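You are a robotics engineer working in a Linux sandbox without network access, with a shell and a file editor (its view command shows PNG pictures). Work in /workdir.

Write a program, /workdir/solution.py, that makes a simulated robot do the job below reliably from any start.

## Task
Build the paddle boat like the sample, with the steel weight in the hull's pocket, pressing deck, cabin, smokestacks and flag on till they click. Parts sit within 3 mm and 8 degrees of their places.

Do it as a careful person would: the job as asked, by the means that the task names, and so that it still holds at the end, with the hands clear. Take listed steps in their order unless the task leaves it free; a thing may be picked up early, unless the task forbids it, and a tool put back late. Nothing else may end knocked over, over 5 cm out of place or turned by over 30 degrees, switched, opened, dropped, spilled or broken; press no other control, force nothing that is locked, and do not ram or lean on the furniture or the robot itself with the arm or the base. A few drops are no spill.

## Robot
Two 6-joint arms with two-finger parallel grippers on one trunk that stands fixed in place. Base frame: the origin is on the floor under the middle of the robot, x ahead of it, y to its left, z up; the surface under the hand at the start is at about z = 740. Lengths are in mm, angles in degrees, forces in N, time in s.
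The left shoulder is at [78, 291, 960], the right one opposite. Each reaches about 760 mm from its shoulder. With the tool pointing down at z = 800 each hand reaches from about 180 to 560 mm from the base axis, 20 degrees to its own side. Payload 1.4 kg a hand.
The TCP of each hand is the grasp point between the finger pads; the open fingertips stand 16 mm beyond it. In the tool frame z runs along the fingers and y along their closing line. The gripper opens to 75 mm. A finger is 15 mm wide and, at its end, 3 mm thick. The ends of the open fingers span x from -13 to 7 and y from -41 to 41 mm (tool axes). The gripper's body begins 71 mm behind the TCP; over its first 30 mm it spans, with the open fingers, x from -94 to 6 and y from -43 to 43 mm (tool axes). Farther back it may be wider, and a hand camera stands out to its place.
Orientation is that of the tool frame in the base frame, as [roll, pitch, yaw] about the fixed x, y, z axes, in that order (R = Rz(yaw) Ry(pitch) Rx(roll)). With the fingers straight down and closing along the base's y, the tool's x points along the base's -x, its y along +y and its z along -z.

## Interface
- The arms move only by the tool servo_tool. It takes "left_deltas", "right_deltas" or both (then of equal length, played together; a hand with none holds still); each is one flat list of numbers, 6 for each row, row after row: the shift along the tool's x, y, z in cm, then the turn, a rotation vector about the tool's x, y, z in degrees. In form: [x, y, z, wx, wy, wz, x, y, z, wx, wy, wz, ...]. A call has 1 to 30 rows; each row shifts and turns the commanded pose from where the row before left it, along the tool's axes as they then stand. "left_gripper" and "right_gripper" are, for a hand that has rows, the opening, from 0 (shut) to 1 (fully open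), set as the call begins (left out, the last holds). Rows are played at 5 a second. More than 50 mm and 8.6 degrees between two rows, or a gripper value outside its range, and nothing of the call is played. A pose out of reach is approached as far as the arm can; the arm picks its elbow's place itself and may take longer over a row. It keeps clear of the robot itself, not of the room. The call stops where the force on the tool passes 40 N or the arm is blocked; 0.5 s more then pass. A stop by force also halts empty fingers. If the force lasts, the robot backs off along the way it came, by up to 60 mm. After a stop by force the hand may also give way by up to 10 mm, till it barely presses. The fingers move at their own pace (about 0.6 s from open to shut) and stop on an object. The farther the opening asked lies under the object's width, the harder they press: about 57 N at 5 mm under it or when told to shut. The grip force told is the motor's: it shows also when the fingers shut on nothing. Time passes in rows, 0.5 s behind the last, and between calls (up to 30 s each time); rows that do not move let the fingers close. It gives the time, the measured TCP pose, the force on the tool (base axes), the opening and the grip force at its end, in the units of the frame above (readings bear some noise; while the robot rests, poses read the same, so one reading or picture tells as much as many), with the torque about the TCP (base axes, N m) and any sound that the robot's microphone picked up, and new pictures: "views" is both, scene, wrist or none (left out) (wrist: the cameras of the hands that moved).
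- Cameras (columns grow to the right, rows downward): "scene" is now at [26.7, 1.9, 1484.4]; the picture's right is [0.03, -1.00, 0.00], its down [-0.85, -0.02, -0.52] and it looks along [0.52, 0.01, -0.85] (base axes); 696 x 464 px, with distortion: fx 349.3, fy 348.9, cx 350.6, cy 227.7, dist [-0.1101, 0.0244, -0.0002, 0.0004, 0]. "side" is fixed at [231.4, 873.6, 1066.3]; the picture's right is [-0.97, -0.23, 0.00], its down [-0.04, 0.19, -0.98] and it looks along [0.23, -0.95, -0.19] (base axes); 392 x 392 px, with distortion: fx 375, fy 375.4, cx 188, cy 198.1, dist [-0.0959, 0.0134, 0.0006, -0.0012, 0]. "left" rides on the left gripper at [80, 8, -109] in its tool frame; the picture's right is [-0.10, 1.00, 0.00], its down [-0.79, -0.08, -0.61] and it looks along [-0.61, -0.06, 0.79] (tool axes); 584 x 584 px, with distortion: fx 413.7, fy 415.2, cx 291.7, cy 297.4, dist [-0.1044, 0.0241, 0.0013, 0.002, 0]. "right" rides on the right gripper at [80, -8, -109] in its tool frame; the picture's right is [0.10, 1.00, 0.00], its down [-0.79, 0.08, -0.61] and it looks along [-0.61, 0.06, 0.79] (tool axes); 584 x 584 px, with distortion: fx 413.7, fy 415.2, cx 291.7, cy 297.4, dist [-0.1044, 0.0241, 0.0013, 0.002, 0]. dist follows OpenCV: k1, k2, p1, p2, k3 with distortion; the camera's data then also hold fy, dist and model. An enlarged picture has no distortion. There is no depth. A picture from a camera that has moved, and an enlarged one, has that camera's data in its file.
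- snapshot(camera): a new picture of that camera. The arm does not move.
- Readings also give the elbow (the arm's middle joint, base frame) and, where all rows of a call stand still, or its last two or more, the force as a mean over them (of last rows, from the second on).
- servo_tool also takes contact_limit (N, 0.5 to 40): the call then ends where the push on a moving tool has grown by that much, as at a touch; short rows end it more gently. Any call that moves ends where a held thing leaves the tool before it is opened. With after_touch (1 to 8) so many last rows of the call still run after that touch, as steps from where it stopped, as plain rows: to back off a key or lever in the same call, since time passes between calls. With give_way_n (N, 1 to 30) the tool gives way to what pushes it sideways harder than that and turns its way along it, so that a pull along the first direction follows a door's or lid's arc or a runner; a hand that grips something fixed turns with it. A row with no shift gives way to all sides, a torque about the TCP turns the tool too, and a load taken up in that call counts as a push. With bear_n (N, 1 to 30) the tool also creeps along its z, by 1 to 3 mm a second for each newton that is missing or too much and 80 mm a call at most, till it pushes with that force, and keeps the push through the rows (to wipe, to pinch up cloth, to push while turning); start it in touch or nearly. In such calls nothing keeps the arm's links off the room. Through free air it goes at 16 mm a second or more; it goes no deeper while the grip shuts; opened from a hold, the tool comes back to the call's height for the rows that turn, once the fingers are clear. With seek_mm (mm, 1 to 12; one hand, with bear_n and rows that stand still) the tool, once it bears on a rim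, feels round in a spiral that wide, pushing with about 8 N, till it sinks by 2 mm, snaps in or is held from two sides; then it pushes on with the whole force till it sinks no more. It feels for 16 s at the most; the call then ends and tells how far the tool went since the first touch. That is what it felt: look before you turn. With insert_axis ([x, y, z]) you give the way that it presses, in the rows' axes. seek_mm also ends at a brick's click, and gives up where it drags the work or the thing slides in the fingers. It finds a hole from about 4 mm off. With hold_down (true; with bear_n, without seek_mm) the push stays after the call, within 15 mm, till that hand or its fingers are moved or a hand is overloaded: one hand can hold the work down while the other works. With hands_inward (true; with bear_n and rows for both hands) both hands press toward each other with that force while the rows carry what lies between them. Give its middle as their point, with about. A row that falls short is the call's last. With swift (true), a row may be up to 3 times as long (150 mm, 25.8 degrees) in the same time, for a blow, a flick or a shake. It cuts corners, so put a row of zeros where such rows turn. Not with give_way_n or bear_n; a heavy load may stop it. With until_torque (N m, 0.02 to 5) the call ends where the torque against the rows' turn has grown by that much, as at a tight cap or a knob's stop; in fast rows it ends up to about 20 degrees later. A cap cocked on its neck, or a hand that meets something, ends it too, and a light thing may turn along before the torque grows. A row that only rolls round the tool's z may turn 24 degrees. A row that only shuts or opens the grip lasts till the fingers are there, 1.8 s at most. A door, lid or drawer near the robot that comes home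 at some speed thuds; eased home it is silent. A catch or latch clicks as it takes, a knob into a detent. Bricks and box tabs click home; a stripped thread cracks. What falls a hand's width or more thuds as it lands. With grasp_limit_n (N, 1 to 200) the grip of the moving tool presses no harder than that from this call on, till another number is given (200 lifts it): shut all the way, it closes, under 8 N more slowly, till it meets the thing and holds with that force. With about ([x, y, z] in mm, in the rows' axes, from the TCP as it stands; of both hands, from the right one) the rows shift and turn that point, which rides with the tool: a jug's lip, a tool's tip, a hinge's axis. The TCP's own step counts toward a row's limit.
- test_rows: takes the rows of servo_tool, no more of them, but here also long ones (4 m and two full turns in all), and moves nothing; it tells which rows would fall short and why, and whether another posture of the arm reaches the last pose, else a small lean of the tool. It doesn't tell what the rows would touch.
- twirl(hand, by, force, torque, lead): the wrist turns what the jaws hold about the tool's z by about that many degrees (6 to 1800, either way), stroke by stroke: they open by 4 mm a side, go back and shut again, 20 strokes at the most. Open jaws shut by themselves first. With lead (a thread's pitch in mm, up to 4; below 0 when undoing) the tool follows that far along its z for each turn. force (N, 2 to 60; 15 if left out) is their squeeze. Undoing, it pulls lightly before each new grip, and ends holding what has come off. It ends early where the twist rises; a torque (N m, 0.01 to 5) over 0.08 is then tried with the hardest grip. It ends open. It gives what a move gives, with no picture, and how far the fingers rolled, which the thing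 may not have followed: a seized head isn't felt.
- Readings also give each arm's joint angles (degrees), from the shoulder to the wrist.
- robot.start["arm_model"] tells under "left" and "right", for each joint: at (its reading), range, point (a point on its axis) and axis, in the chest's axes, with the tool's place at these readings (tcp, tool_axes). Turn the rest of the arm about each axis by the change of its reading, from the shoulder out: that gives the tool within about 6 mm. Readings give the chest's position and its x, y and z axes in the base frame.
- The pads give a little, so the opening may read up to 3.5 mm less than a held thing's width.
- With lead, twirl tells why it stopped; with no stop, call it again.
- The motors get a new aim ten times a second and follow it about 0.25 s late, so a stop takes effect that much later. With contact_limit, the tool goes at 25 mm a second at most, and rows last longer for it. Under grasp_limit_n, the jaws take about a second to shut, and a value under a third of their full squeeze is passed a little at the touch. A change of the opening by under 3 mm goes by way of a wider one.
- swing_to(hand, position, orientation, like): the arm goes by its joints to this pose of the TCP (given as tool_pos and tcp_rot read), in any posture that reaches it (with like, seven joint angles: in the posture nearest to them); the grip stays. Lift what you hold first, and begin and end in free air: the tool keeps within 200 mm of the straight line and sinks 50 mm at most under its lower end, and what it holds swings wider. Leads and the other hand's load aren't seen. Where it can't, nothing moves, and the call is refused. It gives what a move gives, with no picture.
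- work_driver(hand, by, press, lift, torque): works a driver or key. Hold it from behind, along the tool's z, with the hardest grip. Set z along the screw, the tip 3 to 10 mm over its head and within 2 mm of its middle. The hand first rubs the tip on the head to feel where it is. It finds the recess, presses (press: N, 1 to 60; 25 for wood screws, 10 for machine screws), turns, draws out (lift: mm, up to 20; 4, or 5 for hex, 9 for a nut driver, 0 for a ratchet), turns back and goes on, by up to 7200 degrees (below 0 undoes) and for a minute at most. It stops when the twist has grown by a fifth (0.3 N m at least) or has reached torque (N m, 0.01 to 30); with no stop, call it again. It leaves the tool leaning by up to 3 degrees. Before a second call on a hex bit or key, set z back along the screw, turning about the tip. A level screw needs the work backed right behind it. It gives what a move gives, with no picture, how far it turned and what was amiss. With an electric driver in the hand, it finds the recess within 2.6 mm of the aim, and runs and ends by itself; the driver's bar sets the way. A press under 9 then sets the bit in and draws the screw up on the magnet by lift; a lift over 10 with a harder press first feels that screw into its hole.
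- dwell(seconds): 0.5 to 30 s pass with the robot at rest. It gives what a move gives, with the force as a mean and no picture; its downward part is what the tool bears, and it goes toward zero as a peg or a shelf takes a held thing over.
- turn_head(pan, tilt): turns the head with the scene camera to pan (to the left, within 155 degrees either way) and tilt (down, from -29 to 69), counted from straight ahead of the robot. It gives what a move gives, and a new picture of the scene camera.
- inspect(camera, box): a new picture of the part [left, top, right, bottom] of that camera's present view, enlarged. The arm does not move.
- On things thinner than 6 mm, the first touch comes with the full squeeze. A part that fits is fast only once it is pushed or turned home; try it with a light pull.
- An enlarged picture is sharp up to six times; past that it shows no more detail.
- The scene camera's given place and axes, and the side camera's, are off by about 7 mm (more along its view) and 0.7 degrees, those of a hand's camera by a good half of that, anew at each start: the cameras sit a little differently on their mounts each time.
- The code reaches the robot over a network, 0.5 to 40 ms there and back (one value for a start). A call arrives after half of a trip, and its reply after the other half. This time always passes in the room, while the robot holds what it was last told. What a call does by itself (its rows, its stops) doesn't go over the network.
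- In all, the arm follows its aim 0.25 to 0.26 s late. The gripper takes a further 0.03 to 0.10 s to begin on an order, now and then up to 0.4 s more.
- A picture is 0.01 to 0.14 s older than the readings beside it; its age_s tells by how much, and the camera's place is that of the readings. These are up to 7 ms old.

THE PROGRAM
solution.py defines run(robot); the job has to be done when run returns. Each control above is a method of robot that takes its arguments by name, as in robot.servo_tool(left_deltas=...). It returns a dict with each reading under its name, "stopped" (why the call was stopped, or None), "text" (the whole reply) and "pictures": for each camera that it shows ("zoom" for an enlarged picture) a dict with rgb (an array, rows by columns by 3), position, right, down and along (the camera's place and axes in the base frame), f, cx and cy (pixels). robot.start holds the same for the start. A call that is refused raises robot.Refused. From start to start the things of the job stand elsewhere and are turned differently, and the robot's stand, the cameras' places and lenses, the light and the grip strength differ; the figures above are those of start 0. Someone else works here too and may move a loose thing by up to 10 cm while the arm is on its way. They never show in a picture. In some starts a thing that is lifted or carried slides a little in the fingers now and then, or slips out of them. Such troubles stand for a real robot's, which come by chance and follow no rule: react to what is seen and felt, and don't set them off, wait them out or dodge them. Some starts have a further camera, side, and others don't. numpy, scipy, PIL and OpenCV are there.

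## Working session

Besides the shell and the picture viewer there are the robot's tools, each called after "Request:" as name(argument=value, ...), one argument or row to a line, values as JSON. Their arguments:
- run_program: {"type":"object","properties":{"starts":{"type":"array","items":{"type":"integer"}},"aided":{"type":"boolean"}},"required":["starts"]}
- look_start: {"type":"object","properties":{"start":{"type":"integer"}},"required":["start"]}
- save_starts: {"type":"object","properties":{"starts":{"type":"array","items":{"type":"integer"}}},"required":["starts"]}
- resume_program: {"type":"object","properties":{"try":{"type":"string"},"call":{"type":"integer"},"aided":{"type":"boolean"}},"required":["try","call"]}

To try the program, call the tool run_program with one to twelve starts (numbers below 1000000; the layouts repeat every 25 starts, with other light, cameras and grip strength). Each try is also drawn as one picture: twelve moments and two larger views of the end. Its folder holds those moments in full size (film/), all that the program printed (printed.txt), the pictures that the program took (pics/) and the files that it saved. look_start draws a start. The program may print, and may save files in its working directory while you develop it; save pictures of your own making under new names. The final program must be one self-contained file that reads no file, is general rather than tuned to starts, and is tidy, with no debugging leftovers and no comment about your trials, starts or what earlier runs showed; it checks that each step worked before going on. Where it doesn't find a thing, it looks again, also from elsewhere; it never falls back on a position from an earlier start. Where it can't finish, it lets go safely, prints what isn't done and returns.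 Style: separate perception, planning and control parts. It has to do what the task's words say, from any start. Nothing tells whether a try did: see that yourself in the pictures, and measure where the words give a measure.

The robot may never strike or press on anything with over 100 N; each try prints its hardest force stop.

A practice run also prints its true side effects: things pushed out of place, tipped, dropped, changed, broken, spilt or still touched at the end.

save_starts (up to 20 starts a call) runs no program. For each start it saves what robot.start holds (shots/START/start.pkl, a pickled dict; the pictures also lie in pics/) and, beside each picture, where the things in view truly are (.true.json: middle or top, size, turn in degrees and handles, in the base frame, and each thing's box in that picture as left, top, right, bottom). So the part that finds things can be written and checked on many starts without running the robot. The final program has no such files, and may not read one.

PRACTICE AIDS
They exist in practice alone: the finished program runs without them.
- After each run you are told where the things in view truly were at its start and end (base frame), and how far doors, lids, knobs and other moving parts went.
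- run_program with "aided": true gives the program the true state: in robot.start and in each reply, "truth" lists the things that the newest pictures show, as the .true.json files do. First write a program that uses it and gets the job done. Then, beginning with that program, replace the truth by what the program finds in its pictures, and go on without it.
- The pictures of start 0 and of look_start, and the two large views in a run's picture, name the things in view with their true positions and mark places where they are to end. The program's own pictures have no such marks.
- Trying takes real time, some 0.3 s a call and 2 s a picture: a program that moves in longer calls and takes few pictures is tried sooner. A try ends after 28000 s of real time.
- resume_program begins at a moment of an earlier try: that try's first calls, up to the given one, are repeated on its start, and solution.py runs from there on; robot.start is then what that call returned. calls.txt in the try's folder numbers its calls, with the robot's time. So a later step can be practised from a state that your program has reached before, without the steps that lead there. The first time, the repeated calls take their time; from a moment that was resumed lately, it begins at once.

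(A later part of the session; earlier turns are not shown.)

```bash
cd /workdir; cat dev/models.py dev/scene.py; cat ed.py lg.sh
```

```text
from dataclasses import dataclass
from shapes import *

# All places are in the hull's frame: origin on the board under its middle, x to the bow, y away from the robot.
BOARD_HEIGHT = 752.0
BOARD, TABLE = (-371.0, 383.0, -135.0, 119.5), (-393.0, 490.0, -178.0, 170.0)
TABLE_TOP = -12.0
STAND = (-400.0, 157.0, -385.0, 385.0, 865.0, 915.0)    # the robot's own plate, in the base frame
SAMPLE = shift(249.0, 70.0)
HALF_OUTLINE = np.array([(-77, 21), (-69, 29), (23, 29), (51, 21), (71, 8), (77, 2)], float)
OUTLINE = np.vstack([HALF_OUTLINE * [1, -1], HALF_OUTLINE[::-1]])
AXLE_X = -19.0


def hull_shape():
    shape, inner = Shape(3.0), inset(OUTLINE, 3.0)
    foot, floor, notch, flare, top = 0.6, 3.4, 16.6, 25.0, 27.6
    shape.slab(OUTLINE, foot, floor, BLUE)
    shape.rim(OUTLINE, foot, BLUE, up=-1.0)
    shape.corners(OUTLINE, foot, top, BLUE)
    shape.rim(inner, floor, BLUE, outward=-1.0)
    for a, b, c, d in zip(OUTLINE, np.roll(OUTLINE, -1, 0), np.roll(inner, -1, 0), inner):
        normal = np.array([b[1] - a[1], a[0] - b[0], 0])
        if a[1] != b[1]:
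            shape.slab([a, b, c, d], foot, top, BLUE)
            shape.edge([*a, top], [*b, top], [0, 0, 1], normal, BLUE)
            shape.edge([*d, top], [*c, top], [0, 0, 1], -normal, BLUE)
            continue
        shape.slab(rectangle(AXLE_X - 4, AXLE_X + 4, a[1], d[1]), foot, notch, BLUE)
        for ends in ((a, d), (b, c)):
            side = np.sign(ends[0][0] - AXLE_X)
            cut = [(AXLE_X + 7.3 * side, top), (AXLE_X + 4 * side, flare), (AXLE_X + 4 * side, notch), (AXLE_X, notch)]
            shape.solid([[x, end[1], z] for end in ends
                         for x, z in cut[:2] + [(cut[1][0], foot), (end[0], foot), (end[0], top)]], BLUE)
            for end, facing in zip(ends, (normal, -normal)):
                for (x0, z0), (x1, z1) in zip([(end[0], top)] + cut, cut):
                    shape.edge([x0, end[1], z0], [x1, end[1], z1], [side * (z1 - z0), 0, side * (x0 - x1)], facing, BLUE)
    bracket = np.array([(23.4, -12.4), (23.4, 12.4), (12.3, 12.4), (12.3, 9.7), (20.7, 9.7), (20.7, -9.7),
                        (12.3, -9.7), (12.3, -12.4)])
    for side in (-1, 1):
        shape.rim(bracket * side + [AXLE_X, 0], 7.3, BLUE)
        for wall in (rectangle(20.7, 23.4, -12.4, 12.4), rectangle(12.3, 20.7, 9.7, 12.4), rectangle(12.3, 20.7, -12.4, -9.7)):
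            shape.slab(wall * side + [AXLE_X, 0], foot, 7.3, BLUE)
        shape.slab(rectangle(77.5, 84, -14, 14) * side, 0, 8, WOOD)
        for x in (-56, 14):
            shape.slab(rectangle(x - 9, x + 9, 29.5 * side, 36.5 * side), 0, 8, WOOD)
    return shape.done()


def weight_shape():
    shape = Shape()
    corners = np.array([(x, y, z) for x in (-1, 1) for y in (-1, 1) for z in (-1, 1)])
    shape.polyhedron(np.vstack([corners * ((20, 9, 5.5) - 0.6 * bevel) for bevel in 1 - np.eye(3)]), STEEL)
    return shape.done()


def axle_shape():
    shape = Shape(2.5)
    shape.lathe([(3, -32), (3, 32)], STEEL, turn(0, -90), sides=16)
    for end in (turn(0, -90), turn(0, 90)):
        shape.lathe([(18, 32), (18, 34)], RED, end, sides=32)
        shape.lathe([(18, 44), (18, 46)], RED, end, sides=32)
        shape.solid(apply(end, [[16 * np.cos(a), 16 * np.sin(a), z] for a in np.arange(8) * np.pi / 4 for z in (32, 46)]), RED)
    return shape.done()


def deck_shape():
    shape = Shape(3.0)
    shape.prism(OUTLINE, -2, 0, WHITE)
    shape.slab(inset(OUTLINE, 3.5), -6, -2, WHITE)
    shape.prism(rectangle(-28.8, 14.8, -13.9, 13.9), 0, 11.7, WHITE, rooted=True)
    shape.lathe(peg(3.9, 0, 17.7, (1.1, 1.5)), WHITE, shift(-59), rooted=True, sides=16)
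    shape.lathe(peg(3.0, 0, 8.8, (1.1, 1.5)), WHITE, shift(45), rooted=True, sides=16)
    return shape.done()


def ring_shape():
    shape = Shape()
    shape.lathe([(12, -5), (14, -3), (14, 3), (12, 5), (7.5, 5), (5.5, 3), (5.5, -3), (7.5, -5)], ORANGE, hollow=True, sides=32)
    return shape.done()


def cabin_shape():
    shape = Shape(2.5)
    shape.prism(rectangle(-25.9, 25.9, -18, 18), 0.4, 21.8, YELLOW)
    shape.prism(rectangle(-28, 28, -20, 20), 21.8, 23.7, YELLOW)
    for side in (-1, 1):
        shape.lathe(peg(3.9, 23.7, 32.2, (1.15, 2.1)), YELLOW, shift(15 * side), rooted=True, sides=12)
        for x in (-14, 0, 14):
            shape.disc(shift(x, 18.4 * side, 13.1) @ turn(0, -90 * side), 4.65, NAVY)
        for y in (-7, 7):
            shape.disc(shift(26.3 * side, y, 13.1) @ turn(1, 90 * side), 4.65, NAVY)
    return shape.done()


def stack_shape():
    shape = Shape()
    shape.lathe([(8.9, 0.1), (8.9, 21.9)], RED, sides=32)
    shape.lathe([(9.47, 21.9), (9.47, 26.7), (9.1, 27.05)], BLACK, sides=32)
    return shape.done()


def flag_shape():
    shape = Shape()
    shape.lathe([(8.05, 0.1), (8.05, 14.9)], WHITE)
    shape.lathe(peg(2.0, 14.9, 47, (0.8, 1.0)), WHITE, rooted=True, sides=16)
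    shape.polyhedron([[x, y, z] for y in (-1, 1) for x, z in ((1.5, 29.1), (1.5, 45.1), (21.3, 38.1))], GREEN)
    return shape.done()


def fittings_shape():
    """The low things that are fixed to the board, and the next kit's board."""
    shape = Shape()
    shape.slab(rectangle(TABLE[0] - 60, TABLE[0], *BOARD[2:]), TABLE_TOP, 0, WOOD)
    for x in (-296, -272):
        shape.slab(rectangle(x - 2.5, x + 2.5, -97, -3), 0, 3, WOOD)
    shape.slab(rectangle(272, 279, -63, -56), 0, 7, WOOD)
    shape.slab(rectangle(233, 305, -1, 17), 0, 0.2, WHITE)
    return shape.done()


# A finger's sections along the tool's z: z, front x, back x, and inner and outer y beyond half the opening.
FINGER = np.array([(-60, 8.3, -92.8, 2.8, 23.6), (-50, 7.9, -66.1, 2.1, 21.4), (-35, 7.5, -46.9, 1.2, 15.5),
                   (-20, 7.3, -35.2, 0.76, 9.2), (-8, 6.8, -25.4, 0.3, 5.75), (2, 6.9, -17.3, -0.1, 4.2),
                   (10, 7.0, -10.6, 0.0, 2.7), (15.8, 5.7, -5.1, 0.0, 2.5)])


def finger_shape(side):
    shape = Shape()
    rings = [np.array([[front, side * inner, z], [front, side * outer, z], [back, side * outer, z], [back, side * inner, z]])
             for z, front, back, inner, outer in FINGER]
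    for a, b in zip(rings, rings[1:]):
        shape.solid(np.vstack([a, b]), GREY)
        faces = [np.array([a[k - 1], a[k], b[k], b[k - 1]]) for k in range(4)]
        normals = [np.cross(f[2] - f[0], f[3] - f[1]) for f in faces]
        normals = [n * np.sign(n @ (f.mean(0) - np.vstack([a, b]).mean(0))) for n, f in zip(normals, faces)]
        for k in range(4):
            shape.edge(a[k], b[k], normals[k], normals[(k + 1) % 4], GREY, count=6)
            if b is rings[-1]:
                shape.edge(b[k - 1], b[k], normals[k], [0, 0, 1], GREY, count=3)
    return shape.done()


def carriage_shape():
    shape = Shape()
    shape.slab(rectangle(-95, 11, -70, 70), -105, -57, GREY)
    return shape.done()


def turns(axis, step):
    return [turn(axis, a) for a in range(0, 360, step)]


UPRIGHT = np.eye(4)


@dataclass(eq=False)
class Hold:
    """A place on a part for the two pads, described with the part turned as it lies."""
    headings: tuple     # of the closing line, from y
    width: float
    band: tuple         # the heights between which the pads touch
    tips: float         # the height that the fingertips reach down to
    at: tuple = (0, 0)
    cost: float = 0.0
    firm: bool = True   # false where the hold only serves to move the part to a better place
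    rest: np.ndarray = None


@dataclass(eq=False)
class Kind:
    """What the parts of one kind share."""
    name: str
    shape: Shape
    twins: np.ndarray               # the turns that leave it the same
    rests: tuple = (UPRIGHT,)       # the ways in which it can lie
    folds: int = 1                  # how often its outline repeats in a full turn when upright; 0 if it is round
    spot: tuple = ()                # the colour that it is found by, and the middle of that colour
    areas: tuple = ()               # the least and the most of that colour that shows, in square millimetres
    faces: tuple = ()               # for pale parts: rest, outline and middle of the face that is then on top
    tries: int = 3                  # how many guesses at a sighting are worth refining
    blur: float = 0.4               # how wide its edges look
    plain: float = 0.72             # the score of a fit from which on no better one is sought
    sure: float = 0.55              # the least score of a find
    holds: tuple = ()
    skews: tuple = (0,)             # how far it may be left to the shutting pads to turn it
    lean_limit: float = 0.0         # how far it may lean when let go, and still fall into its rest
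    lead: float = 0.0               # the depth of its fit
    bite: float = 2.0               # how far it must have sunk to count as started in its fit
    play: float = 0.8               # how far off it may come to its fit
    hover: float = 5.0              # how far over its fit it is lined up
    clicks: bool = False
    axis: int = None                # the axis that it is round about, if any

    def headings(self, rest):
        folds = self.folds if rest is UPRIGHT else 1
        return range(0, 360 // folds, 15) if folds else [0]

    def lean(self, M):
        """The angle between a pose and the nearest way to lie flat."""
        ups = np.array([rest[2, :3] for rest in self.rests]) @ self.twins[:, :3, :3]
        return np.degrees(np.arccos(min(1.0, (ups @ M[2, :3]).max())))


def both(first, second):
    return np.array([a @ b for a in first for b in second])


ALL_ROUND = tuple(range(0, 360, 15))
HULL, FITTINGS, CARRIAGE = hull_shape(), fittings_shape(), carriage_shape()
FINGERS = {side: finger_shape(side) for side in (-1, 1)}
ON_EDGE, ON_END, LYING_DOWN = turn(0, 90), turn(1, 85), turn(1, 88.7)
FALLEN_FLAG = tuple(turn(1, 90) @ turn(2, a) for a in (-70, 70, 180))
WEIGHT = Kind("steel weight", weight_shape(), both(turns(2, 180), turns(0, 180)), (UPRIGHT, ON_EDGE), 2, tries=4,
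              blur=1.2, plain=0.93, sure=0.8,
              faces=((UPRIGHT, rectangle(-20, 20, -9, 9), (0, 0, 5.5)), (ON_EDGE, rectangle(-20, 20, -5.5, 5.5), (0, 9, 0))),
              holds=(Hold((0,), 18, (-5.5, 5.5), -2.5),
                     Hold((90,), 40, (-5.5, 5.5), 0.7, cost=0.5),
                     Hold((90,), 40, (-5.5, 5.5), -3.0, cost=0.3),
                     Hold((90,), 40, (-9, 9), 0.0, cost=0.5, firm=False, rest=ON_EDGE),
                     Hold((0,), 11, (-9, 9), 0.0, cost=0.5, firm=False, rest=ON_EDGE)),
              skews=(0, -15, 15, -30, 30), lean_limit=40.0, lead=4.0, play=1.1)
AXLE = Kind("paddle wheel axle", axle_shape(), both(turns(2, 180), turns(1, 10)), spot=(RED, (0, 39, 0)), areas=(250, 1500),
            tries=2, lead=25.6, play=1.6, axis=1,
            holds=(Hold((90,), 6, (-1, 1), -3.8),
                   Hold((90,), 36, (-2, 2), -6.0, (0, 39), 4.0),
                   Hold((90, 270), 36, (-2, 2), -6.0, (0, 45), 6.0)))
DECK = Kind("deck", deck_shape(), UPRIGHT[None], faces=((UPRIGHT, OUTLINE, (0, 0, 0)),),
            holds=(Hold((0, 180), 28, (0, 11), 2.6, (-7, 0)),
                   Hold((90, 270), 44, (0, 11), 2.6, (-7, 0)),
                   Hold(ALL_ROUND, 8, (0, 16), 3.0, (-59, 0), 2.5, False),
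                   Hold(ALL_ROUND, 6, (0, 7), 1.8, (45, 0), 3.5, False)),
            lean_limit=30.0, lead=4.0, bite=0.4, hover=9.0, clicks=True)
RING = Kind("life ring", ring_shape(), both(turns(0, 180), turns(2, 15)), folds=0, spot=(ORANGE, (0, 0, 0)), areas=(150, 1100),
            holds=(Hold((0,), 28, (-3, 3), -2.4), Hold((0,), 28, (-3, 3), -0.5, cost=0.8)),
            lean_limit=30.0, lead=18.0, play=1.4, axis=2)
CABIN = Kind("cabin", cabin_shape(), np.array(turns(2, 180)), (UPRIGHT, turn(0, 85), ON_END), 2,
             spot=(YELLOW, (0, 0, 14)), areas=(500, 4000),
             holds=(Hold((0,), 40, (21, 24), 11.0),
                    Hold((90,), 56, (21, 24), 13.0, cost=0.3),
                    Hold(ALL_ROUND, 8, (24, 30), 26.0, (15, 0), 2.5, False),
                    Hold((90, 270), 56, (-18, 18), 0.0, (0, -20), 1.0, False, turn(0, 85)),
                    Hold((0, 180), 40, (-26, 26), 8.0, (20, 0), 1.0, False, ON_END)),
             lean_limit=25.0, lead=12.0, clicks=True)
STACK = Kind("smokestack", stack_shape(), np.array(turns(2, 15)), (UPRIGHT, LYING_DOWN), 0, spot=(RED, (0, 0, 10)), areas=(25, 600),
             holds=(Hold((0,), 19, (0, 27), 9.0),
                    Hold((0,), 19, (0, 27), 16.0, cost=0.4),
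                    Hold((0, 180), 19, (-2, 2), -4.5, (20, 0), 1.0, False, LYING_DOWN),
                    Hold((90, 270), 27, (-8, 8), 0.0, (13.5, 0), 1.5, False, LYING_DOWN)),
             lean_limit=15.0, lead=8.5, clicks=True, axis=2)
FLAG = Kind("flag", flag_shape(), UPRIGHT[None], (UPRIGHT,) + FALLEN_FLAG, spot=(GREEN, (8, 0, 37.5)), areas=(8, 260), tries=8,
            holds=(Hold(ALL_ROUND, 16, (0, 15), 6.0),
                   Hold(ALL_ROUND, 16, (0, 15), 8.0, cost=0.5),
                   *(Hold((0, 180), 16, (-2, 2), -4.0, (x, 0), 1.0, False, rest) for rest in FALLEN_FLAG for x in (9, 13))),
            lean_limit=15.0, lead=9.0, bite=3.0, clicks=True)
DECK_TOP, ROOF_TOP = 30.0, 54.0
BUILD_ORDER = [(WEIGHT, shift(AXLE_X, 0, 8.5)), (AXLE, shift(AXLE_X, 0, 20)), (DECK, shift(z=DECK_TOP)),
               (RING, shift(-59, 0, DECK_TOP + 5)), (CABIN, shift(-7, 0, DECK_TOP)), (STACK, shift(-22, 0, ROOF_TOP)),
               (STACK, shift(8, 0, ROOF_TOP)), (FLAG, shift(45, 0, DECK_TOP))]
SAMPLE_BOAT = merged([(HULL, SAMPLE)] + [(kind.shape, SAMPLE @ seat) for kind, seat in BUILD_ORDER[1:]])
EMPTY_HULL = Kind("hull", HULL, UPRIGHT[None], spot=(BLUE, (-5, 0, 14)), areas=(3000, 13000))
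from fit import *
from models import *
from kin import *


def within(box, points, margin=0.0):
    x, y = points[..., 0], points[..., 1]
    return (x > box[0] - margin) & (x < box[1] + margin) & (y > box[2] - margin) & (y < box[3] + margin)


def ground(points, margin=0.0):
    """Height of the board or the table under each point."""
    return np.where(within(BOARD, points, margin), 0.0, TABLE_TOP)


def off_board(point):
    """The direction that leads off the board at the edge nearest to a point."""
    x, y, _ = point
    return np.array([(-1, 0, 0), (1, 0, 0), (0, -1, 0), (0, 1, 0)])[np.argmax([BOARD[0] - x, x - BOARD[1], BOARD[2] - y, y - BOARD[3]])]


def nearest_twin(kind, pose, seat):
    return min((seat @ twin for twin in kind.twins), key=lambda twin: gap(pose, twin)[1])


def seat_error(kind, pose, seat):
    """How a part lies off its seat: sideways and upward in mm, and the angle."""
    def off_axis(axis):
        return np.degrees(np.arccos(min(1.0, abs(pose[:3, axis] @ seat[:3, axis]))))

    angle = gap(pose, nearest_twin(kind, pose, seat))[1] if kind.axis is None else off_axis(kind.axis)
    if kind is WEIGHT:
        angle = max(off_axis(0), angle / 2)     # its roll is seen only half as well
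    return np.linalg.norm(pose[:2, 3] - seat[:2, 3]), pose[2, 3] - seat[2, 3], angle


def unspun(kind, pose, like):
    """A part's pose; if the part is round, turned about its axis to lie like another."""
    return pose if kind.axis is None else pose @ turn(kind.axis, untwist(inverse(pose) @ like)[3 + kind.axis])


def along_sight(pose, eye, rise):
    """The shift along the line of sight that makes a pose rise by that much."""
    ray = pose[:3, 3] - eye
    return ray * rise / ray[2]


def laid(pose, rest):
    """A pose brought to the height and the level of a rest."""
    miss = offset(rest, pose)
    return frame(turn(2, miss[5])[:3, :3] @ rest[:3, :3], rest[:3, 3] + [*miss[:2], 0])


def started(part, seat):
    """Whether a part lies in the fit of a seat, so that it need not be lifted."""
    aside, above, angle = seat_error(part.kind, part.pose, seat)
    if part.kind is FLAG:
        angle = FLAG.lean(part.pose)    # it can still be turned on its peg
    depth = min(part.kind.lead - part.kind.bite, 10.0 if part.kind.clicks else 3.0)
    return part.kind is not WEIGHT and aside < (4.5 if part.kind is AXLE else 2.2) and above < depth and angle < 5.0


class Part:
    def __init__(self, kind, pose, score=0.0):
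        self.kind, self.pose, self.score = kind, pose, score
        self.plain = False          # whether a hand's camera has had a plain view of it
        self.felt = np.zeros(3)     # what touch has added to its seen place in the hand

    @property
    def middle(self):
        return apply(self.pose, self.kind.shape.centre)

    def body(self):
        return Body(self.kind.shape, [self.pose], matched=False)


class Scene:
    """What is known of the bench: the robot's base in the hull's frame, the loose parts and the boat so far."""

    def __init__(self, base):
        self.base, self.loose, self.built = base, [], []
        self.boat = HULL

    def set_built(self, parts):
        self.built = list(parts)
        self.boat = merged([(HULL, UPRIGHT)] + [(part.kind.shape, part.pose, part.kind.clicks) for part in self.built])

    def open_steps(self):
        return [(kind, seat) for kind, seat in BUILD_ORDER
                if not any(part.kind is kind and gap(part.pose, seat)[0] < 8.0 for part in self.built)]

    def clicks(self):
        return sum(part.kind.clicks for part in self.built)

    def levels(self):
        """The heights on the boat at which a dropped part can come to lie."""
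        kinds = [part.kind for part in self.built]
        return (DECK_TOP, ROOF_TOP if CABIN in kinds else DECK_TOP + 11.7) if DECK in kinds else (5.0, HULL.high[2])

    def lacking(self, kind):
        """How many parts of a kind are not accounted for."""
        return sum(k is kind for k, _ in BUILD_ORDER) - sum(part.kind is kind for part in self.loose + self.built)

    def bodies(self, without=None, matched=False):
        """All that can show in a picture; the two boats can serve to place the camera."""
        return ([Body(self.boat, [UPRIGHT], matched), Body(SAMPLE_BOAT, [UPRIGHT], matched), Body(FITTINGS, [UPRIGHT], False)]
                + [part.body() for part in self.loose if part is not without])

    def hidden(self, part, eye):
        """The share of a part that the boat hides from an eye."""
        sights = apply(part.pose, part.kind.shape.skin[::25]) - eye
        return np.mean(self.boat.cast(eye, unit(sights))[0] < np.linalg.norm(sights, axis=1) - 12.0)

    def robot_body(self, joints):
        """The robot's stand and arms, as far as they hide the bench from the head."""
        shape = Shape()
        shape.slab(rectangle(*STAND[:4]), *STAND[4:], GREY)
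        cube = np.array([(x, y, z) for x in (-1, 1) for y in (-1, 1) for z in (-1, 1)])
        for hand, q in joints.items():
            balls = [middle + 0.65 * radius * cube for middle, radius in zip(*arm_balls(hand, q))]
            for a, b in zip(balls, balls[1:]):
                shape.solid(np.vstack([a, b]), GREY)
        return Body(shape.done(), [self.base], matched=False)


def resting(shape, M, level=None):
    """The poses in which a shape with this turn and middle can lie: flat, or leaning over the board's edge."""
    middle = apply(M, shape.centre)
    if level is not None:
        return [shift(z=level - apply(M, shape.vertices)[:, 2].min()) @ M]
    skin = apply(M, shape.skin[::1 + len(shape.skin) // 1500]) - middle
    low = skin[skin[:, 2] < skin[:, 2].min() + 2.5]
    on_board = within(BOARD, low + middle)
    poses = []
    if within(BOARD, middle + low.mean(0), 4.0):
        poses += resting(shape, M, 0.0)
    if not within(BOARD, low + middle, -6.0).any():
        poses += resting(shape, M, TABLE_TOP)
    if on_board.all() or not on_board.any():
        return poses or resting(shape, M, TABLE_TOP)
    outward = off_board(middle + low[~on_board].mean(0))
    if (low[on_board] @ outward).max() < 12:
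        axis = np.cross([0, 0, 1], outward)
        for angle in np.arange(4, 46, 2):
            R = rotvec(np.radians(angle) * axis)
            points = skin @ R.T + middle
            floor = ground(points)
            rise = floor - points[:, 2]
            if floor[rise.argmax()] < 0:
                poses.append(frame(R, middle + [0, 0, rise.max()]) @ shift(*-middle) @ M)
                break
    return poses or resting(shape, M, TABLE_TOP)


def propped(kind, M):
    """Other poses in which a part that reaches over the board's edge could lean on it."""
    points = apply(M, kind.shape.vertices)
    if within(BOARD, points).all() or not within(BOARD, points, 12.0).any():
        return []
    outward = off_board(points.mean(0))
    foot = points[np.argmax(points @ (outward - [0, 0, 0.5]))]
    return [shift(*foot[:2], TABLE_TOP) @ frame(rotvec(np.radians(angle) * np.cross([0, 0, 1], outward))) @ shift(*-foot) @ M
            for angle in ((-10, 10) if kind.lean(M) > 5.0 else (12, 24))]
def sub(path, a, b):
    path='/workdir/dev/'+path
    s=open(path).read()
    assert s.count(a)==1,(path,a,s.count(a))
    open(path,'w').write(s.replace(a,b))
def between(path, a, b, new):
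    """replace from the start of a up to the start of b"""
    path='/workdir/dev/'+path
    s=open(path).read()
    assert s.count(a)==1,(path,a,s.count(a))
    i=s.index(a); j=s.index(b,i+1) if b else len(s)
    open(path,'w').write(s[:i]+new+s[j:])
#!/bin/bash
# lg.sh run from to [width] [exclude]
grep -v -e nudge -e "  camera" -e taken -e checkpoint -e boats -e "${5:-zzzz}" runs/$1*/log.txt -h | awk -v a=${2:-0} -v b=${3:-9999} '$1>=a && $1<=b' | sed -e 's/  */ /g' -e 's/\[ /[/g' | cut -c1-${4:-150}
```

```bash
cd /workdir; ls runs | tail -40 | tr '\n' ' '; echo; for d in runs/03[0-6]*; do grep -H "REVIEW paddle" $d/log.txt | sed -e 's/  */ /g' -e 's/log.txt//' | cut -c1-120; done; ls runs/036_start227; cat st6.py | head -40
```

```text
029_start208 029_start209 029_start210 029_start213 030_start202 030_start203 030_start209 030_start211 030_start212 030_start213 030_start214 030_start215 030_start216 030_start217 030_start218 030_start220 031_start213 032_start213 033_start117 033_start201 033_start202 033_start215 033_start216 033_start217 033_start221 033_start222 034_start217 035_start217 036_start223 036_start224 036_start225 036_start226 036_start227 036_start228 036_start229 036_start230 036_start231 036_start232 036_start233 036_start234 
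runs/030_start202/:319 465 REVIEW paddle wheel axle 0.91 [ 0.2 -0.8 -0. ]
runs/030_start203/:290 439 REVIEW paddle wheel axle 0.92 [-1. 0.3 -0. ]
runs/030_start209/:275 391 REVIEW paddle wheel axle 0.88 [ 0.6 -0.5 -0. ]
runs/030_start211/:262 390 REVIEW paddle wheel axle 0.92 [-0.2 -0.6 -0. ]
runs/030_start212/:249 366 REVIEW paddle wheel axle 0.91 [-0. -0.7 -0. ]
runs/030_start213/:287 421 REVIEW paddle wheel axle 0.91 [-0.1 -0.8 -0. ]
runs/030_start214/:240 330 REVIEW paddle wheel axle 0.95 [ 0.2 -1.3 -0.1]
runs/030_start215/:365 537 REVIEW paddle wheel axle 0.92 [ 0.4 -1.4 -0.1]
runs/030_start216/:320 504 REVIEW paddle wheel axle 0.89 [-0.4 0.3 -0. ]
runs/030_start217/:486 729 REVIEW paddle wheel axle 0.93 [ 0.2 -2.3 -0.1]
runs/030_start218/:279 411 REVIEW paddle wheel axle 0.89 [ 0.7 -0.5 -0. ]
runs/030_start220/:257 374 REVIEW paddle wheel axle 0.90 [ 0.3 -0.9 -0. ]
runs/035_start217/:512 766 REVIEW paddle wheel axle 0.95 [ 0.1 -1.3 -0.1]
runs/036_start223/:310 447 REVIEW paddle wheel axle 0.89 [-0.4 -1.3 -0. ]
runs/036_start224/:276 398 REVIEW paddle wheel axle 0.93 [ 0.1 0. -0. ]
runs/036_start225/:280 359 REVIEW paddle wheel axle 0.90 [ 0.1 -0.7 -0. ]
runs/036_start226/:267 374 REVIEW paddle wheel axle 0.92 [-0.5 -1.4 -0.1]
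runs/036_start227/:443 565 REVIEW paddle wheel axle 0.91 [ 0.3 0.8 -0. ]
runs/036_start228/:284 393 REVIEW paddle wheel axle 0.88 [ 0.2 1.1 -0. ]
runs/036_start229/:290 443 REVIEW paddle wheel axle 0.91 [ 0.3 -0.6 -0. ]
runs/036_start230/:258 371 REVIEW paddle wheel axle 0.90 [-0.4 -2.7 -0.1]
runs/036_start230/:283 423 REVIEW paddle wheel axle 0.92 [ 0.1 -1.8 -0.1]
runs/036_start231/:221 329 REVIEW paddle wheel axle 0.90 [ 0.3 -0.3 -0. ]
runs/036_start232/:220 318 REVIEW paddle wheel axle 0.92 [ 0.2 -1.7 -0.1]
runs/036_start233/:262 368 REVIEW paddle wheel axle 0.92 [-0. -0.6 -0. ]
runs/036_start234/:252 368 REVIEW paddle wheel axle 0.93 [-0.3 -0.4 -0. ]
c026.pkl
c045.pkl
c087.pkl
c117.pkl
c141.pkl
c296.pkl
c316.pkl
c341.pkl
c368.pkl
c406.pkl
calls.txt
film
film.png
log.txt
o012_survey.jpg
o014_boats.jpg
o014_mount.jpg
o017_boats.jpg
o019_boats.jpg
o022_boats.jpg
o022_mount.jpg
o024_boats.jpg
o026_boats.jpg
o028_steel_weight.jpg
o030_steel_weight.jpg
o041_steel_weight.jpg
o045_steel_weight.jpg
o048_steel_weight.jpg
o050_steel_weight.jpg
o055_steel_weight.jpg
o059_steel_weight.jpg
o061_steel_weight.jpg
o062_steel_weight.jpg
o069_steel_weight.jpg
o073_steel_weight.jpg
o075_steel_weight.jpg
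o077_steel_weight.jpg
o079_steel_weight.jpg
o083_steel_weight.jpg
o087_steel_weight.jpg
o089_steel_weight.jpg
o091_steel_weight.jpg
o096_steel_weight.jpg
o099_steel_weight.jpg
o101_steel_weight.jpg
o102_steel_weight.jpg
o105_steel_weight.jpg
o107_steel_weight.jpg
o111_steel_weight.jpg
o113_steel_weight.jpg
o114_steel_weight.jpg
o117_steel_weight.jpg
o119_paddle_wheel_axle.jpg
o121_paddle_wheel_axle.jpg
o129_paddle_wheel_axle.jpg
o131_paddle_wheel_axle.jpg
o133_paddle_wheel_axle.jpg
o135_paddle_wheel_axle.jpg
o137_paddle_wheel_axle.jpg
o138_paddle_wheel_axle.jpg
o141_paddle_wheel_axle.jpg
o143_deck.jpg
o145_deck.jpg
o151_deck.jpg
o163_deck.jpg
o174_deck.jpg
o185_deck.jpg
o196_deck.jpg
o207_deck.jpg
o218_deck.jpg
o220_deck.jpg
o232_deck.jpg
o243_deck.jpg
o254_deck.jpg
o265_deck.jpg
o276_deck.jpg
o287_deck.jpg
o289_deck.jpg
o294_deck.jpg
o298_life_ring.jpg
o300_life_ring.jpg
o306_life_ring.jpg
o308_life_ring.jpg
o310_life_ring.jpg
o312_life_ring.jpg
o313_life_ring.jpg
o316_life_ring.jpg
o318_cabin.jpg
o320_cabin.jpg
o325_cabin.jpg
o332_cabin.jpg
o334_cabin.jpg
o336_cabin.jpg
o339_cabin.jpg
o343_smokestack.jpg
o345_smokestack.jpg
o351_smokestack.jpg
o355_smokestack.jpg
o357_smokestack.jpg
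o359_smokestack.jpg
o362_smokestack.jpg
o366_smokestack.jpg
o376_survey.jpg
o378_search.jpg
o380_search.jpg
o381_smokestack.jpg
o383_smokestack.jpg
o385_smokestack.jpg
o392_smokestack.jpg
o397_smokestack.jpg
o399_smokestack.jpg
o401_smokestack.jpg
o404_smokestack.jpg
o408_flag.jpg
o410_flag.jpg
o415_flag.jpg
o421_flag.jpg
o423_flag.jpg
o425_flag.jpg
o428_flag.jpg
o432_flag.jpg
o435_flag.jpg
o443_review.jpg
pics
printed.txt
solution.py
v014.pkl
v017.pkl
v019.pkl
v022.pkl
v024.pkl
v026.pkl
v028.pkl
v030.pkl
v041.pkl
v045.pkl
v048.pkl
v050.pkl
v055.pkl
v059.pkl
v061.pkl
v062.pkl
v069.pkl
v073.pkl
v075.pkl
v077.pkl
v079.pkl
v083.pkl
v087.pkl
v089.pkl
v091.pkl
v096.pkl
v099.pkl
v101.pkl
v102.pkl
v105.pkl
v107.pkl
v111.pkl
v113.pkl
v114.pkl
v117.pkl
v119.pkl
v121.pkl
v129.pkl
v131.pkl
v133.pkl
v135.pkl
v137.pkl
v138.pkl
v141.pkl
v143.pkl
v145.pkl
v151.pkl
v163.pkl
v174.pkl
v185.pkl
v196.pkl
v207.pkl
v218.pkl
v220.pkl
v232.pkl
v243.pkl
v254.pkl
v265.pkl
v276.pkl
v287.pkl
v289.pkl
v294.pkl
v298.pkl
v300.pkl
v306.pkl
v308.pkl
v310.pkl
v312.pkl
v313.pkl
v316.pkl
v318.pkl
v320.pkl
v325.pkl
v332.pkl
v334.pkl
v336.pkl
v339.pkl
v343.pkl
v345.pkl
v351.pkl
v355.pkl
v357.pkl
v359.pkl
v362.pkl
v366.pkl
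v378.pkl
v380.pkl
v381.pkl
v383.pkl
v385.pkl
v392.pkl
v397.pkl
v399.pkl
v401.pkl
v404.pkl
v408.pkl
v410.pkl
v415.pkl
v421.pkl
v423.pkl
v425.pkl
v428.pkl
v432.pkl
v435.pkl
import sys,glob,re,os;sys.path.insert(0,'/workdir/dev')
from task import *
from devlog import load_state
np.set_printoptions(precision=1,suppress=True,linewidth=250)
for f in sorted(sum([glob.glob(f'runs/{a}*/log.txt') for a in sys.argv[1:]],[])):
    cur=False;D=os.path.dirname(f)
    for l in open(f):
        if ' PLAN ' in l: cur='weight' in l and 'final True' in l;g=None;stage=0
        if not cur: continue
        if 'gripped' in l: stage=1
        if stage==1 and ' sight ' in l:
            g=load_state(D+'/v%03d.pkl'%int(l.split()[0]))['arm'].held.pose;stage=2
        if stage==2 and ' felt ' in l: rise=float(l.split()[3])
        if stage==2 and ' lowered ' in l:
            stage=3
            v=[np.array(x.split(),float) for x in re.findall(r'\[([-\d. e+]*)\]',l)]
            arm=load_state(D+'/v%03d.pkl'%int(l.split()[0]))['arm'];h=arm.held
            ray=unit(h.pose[:3,3]-arm.model.mount[:3,3]);w=arm.tool[:3,:3]@ray;hz=unit(w[:2])
            d=h.pose[:3,3]-h.felt-g[:3,3];R=arm.tool[:3,:3]
            o=v[0][:3]
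            def hv(x): return np.array([x[:2]@hz,x[2]])
            kin=o-R@(h.felt+d);acr=o-R@(h.felt+ray*(d@ray))
            print(f[5:17],'w%.0f el %.0f'%(arm.width,-np.degrees(np.arcsin(w[2]))),'d1 %.1f'%(d@ray),'felt %.1f'%(h.felt@ray),'| now',hv(o),'no felt',hv(o-R@h.felt),'across only',hv(acr),'kin',hv(kin))
```

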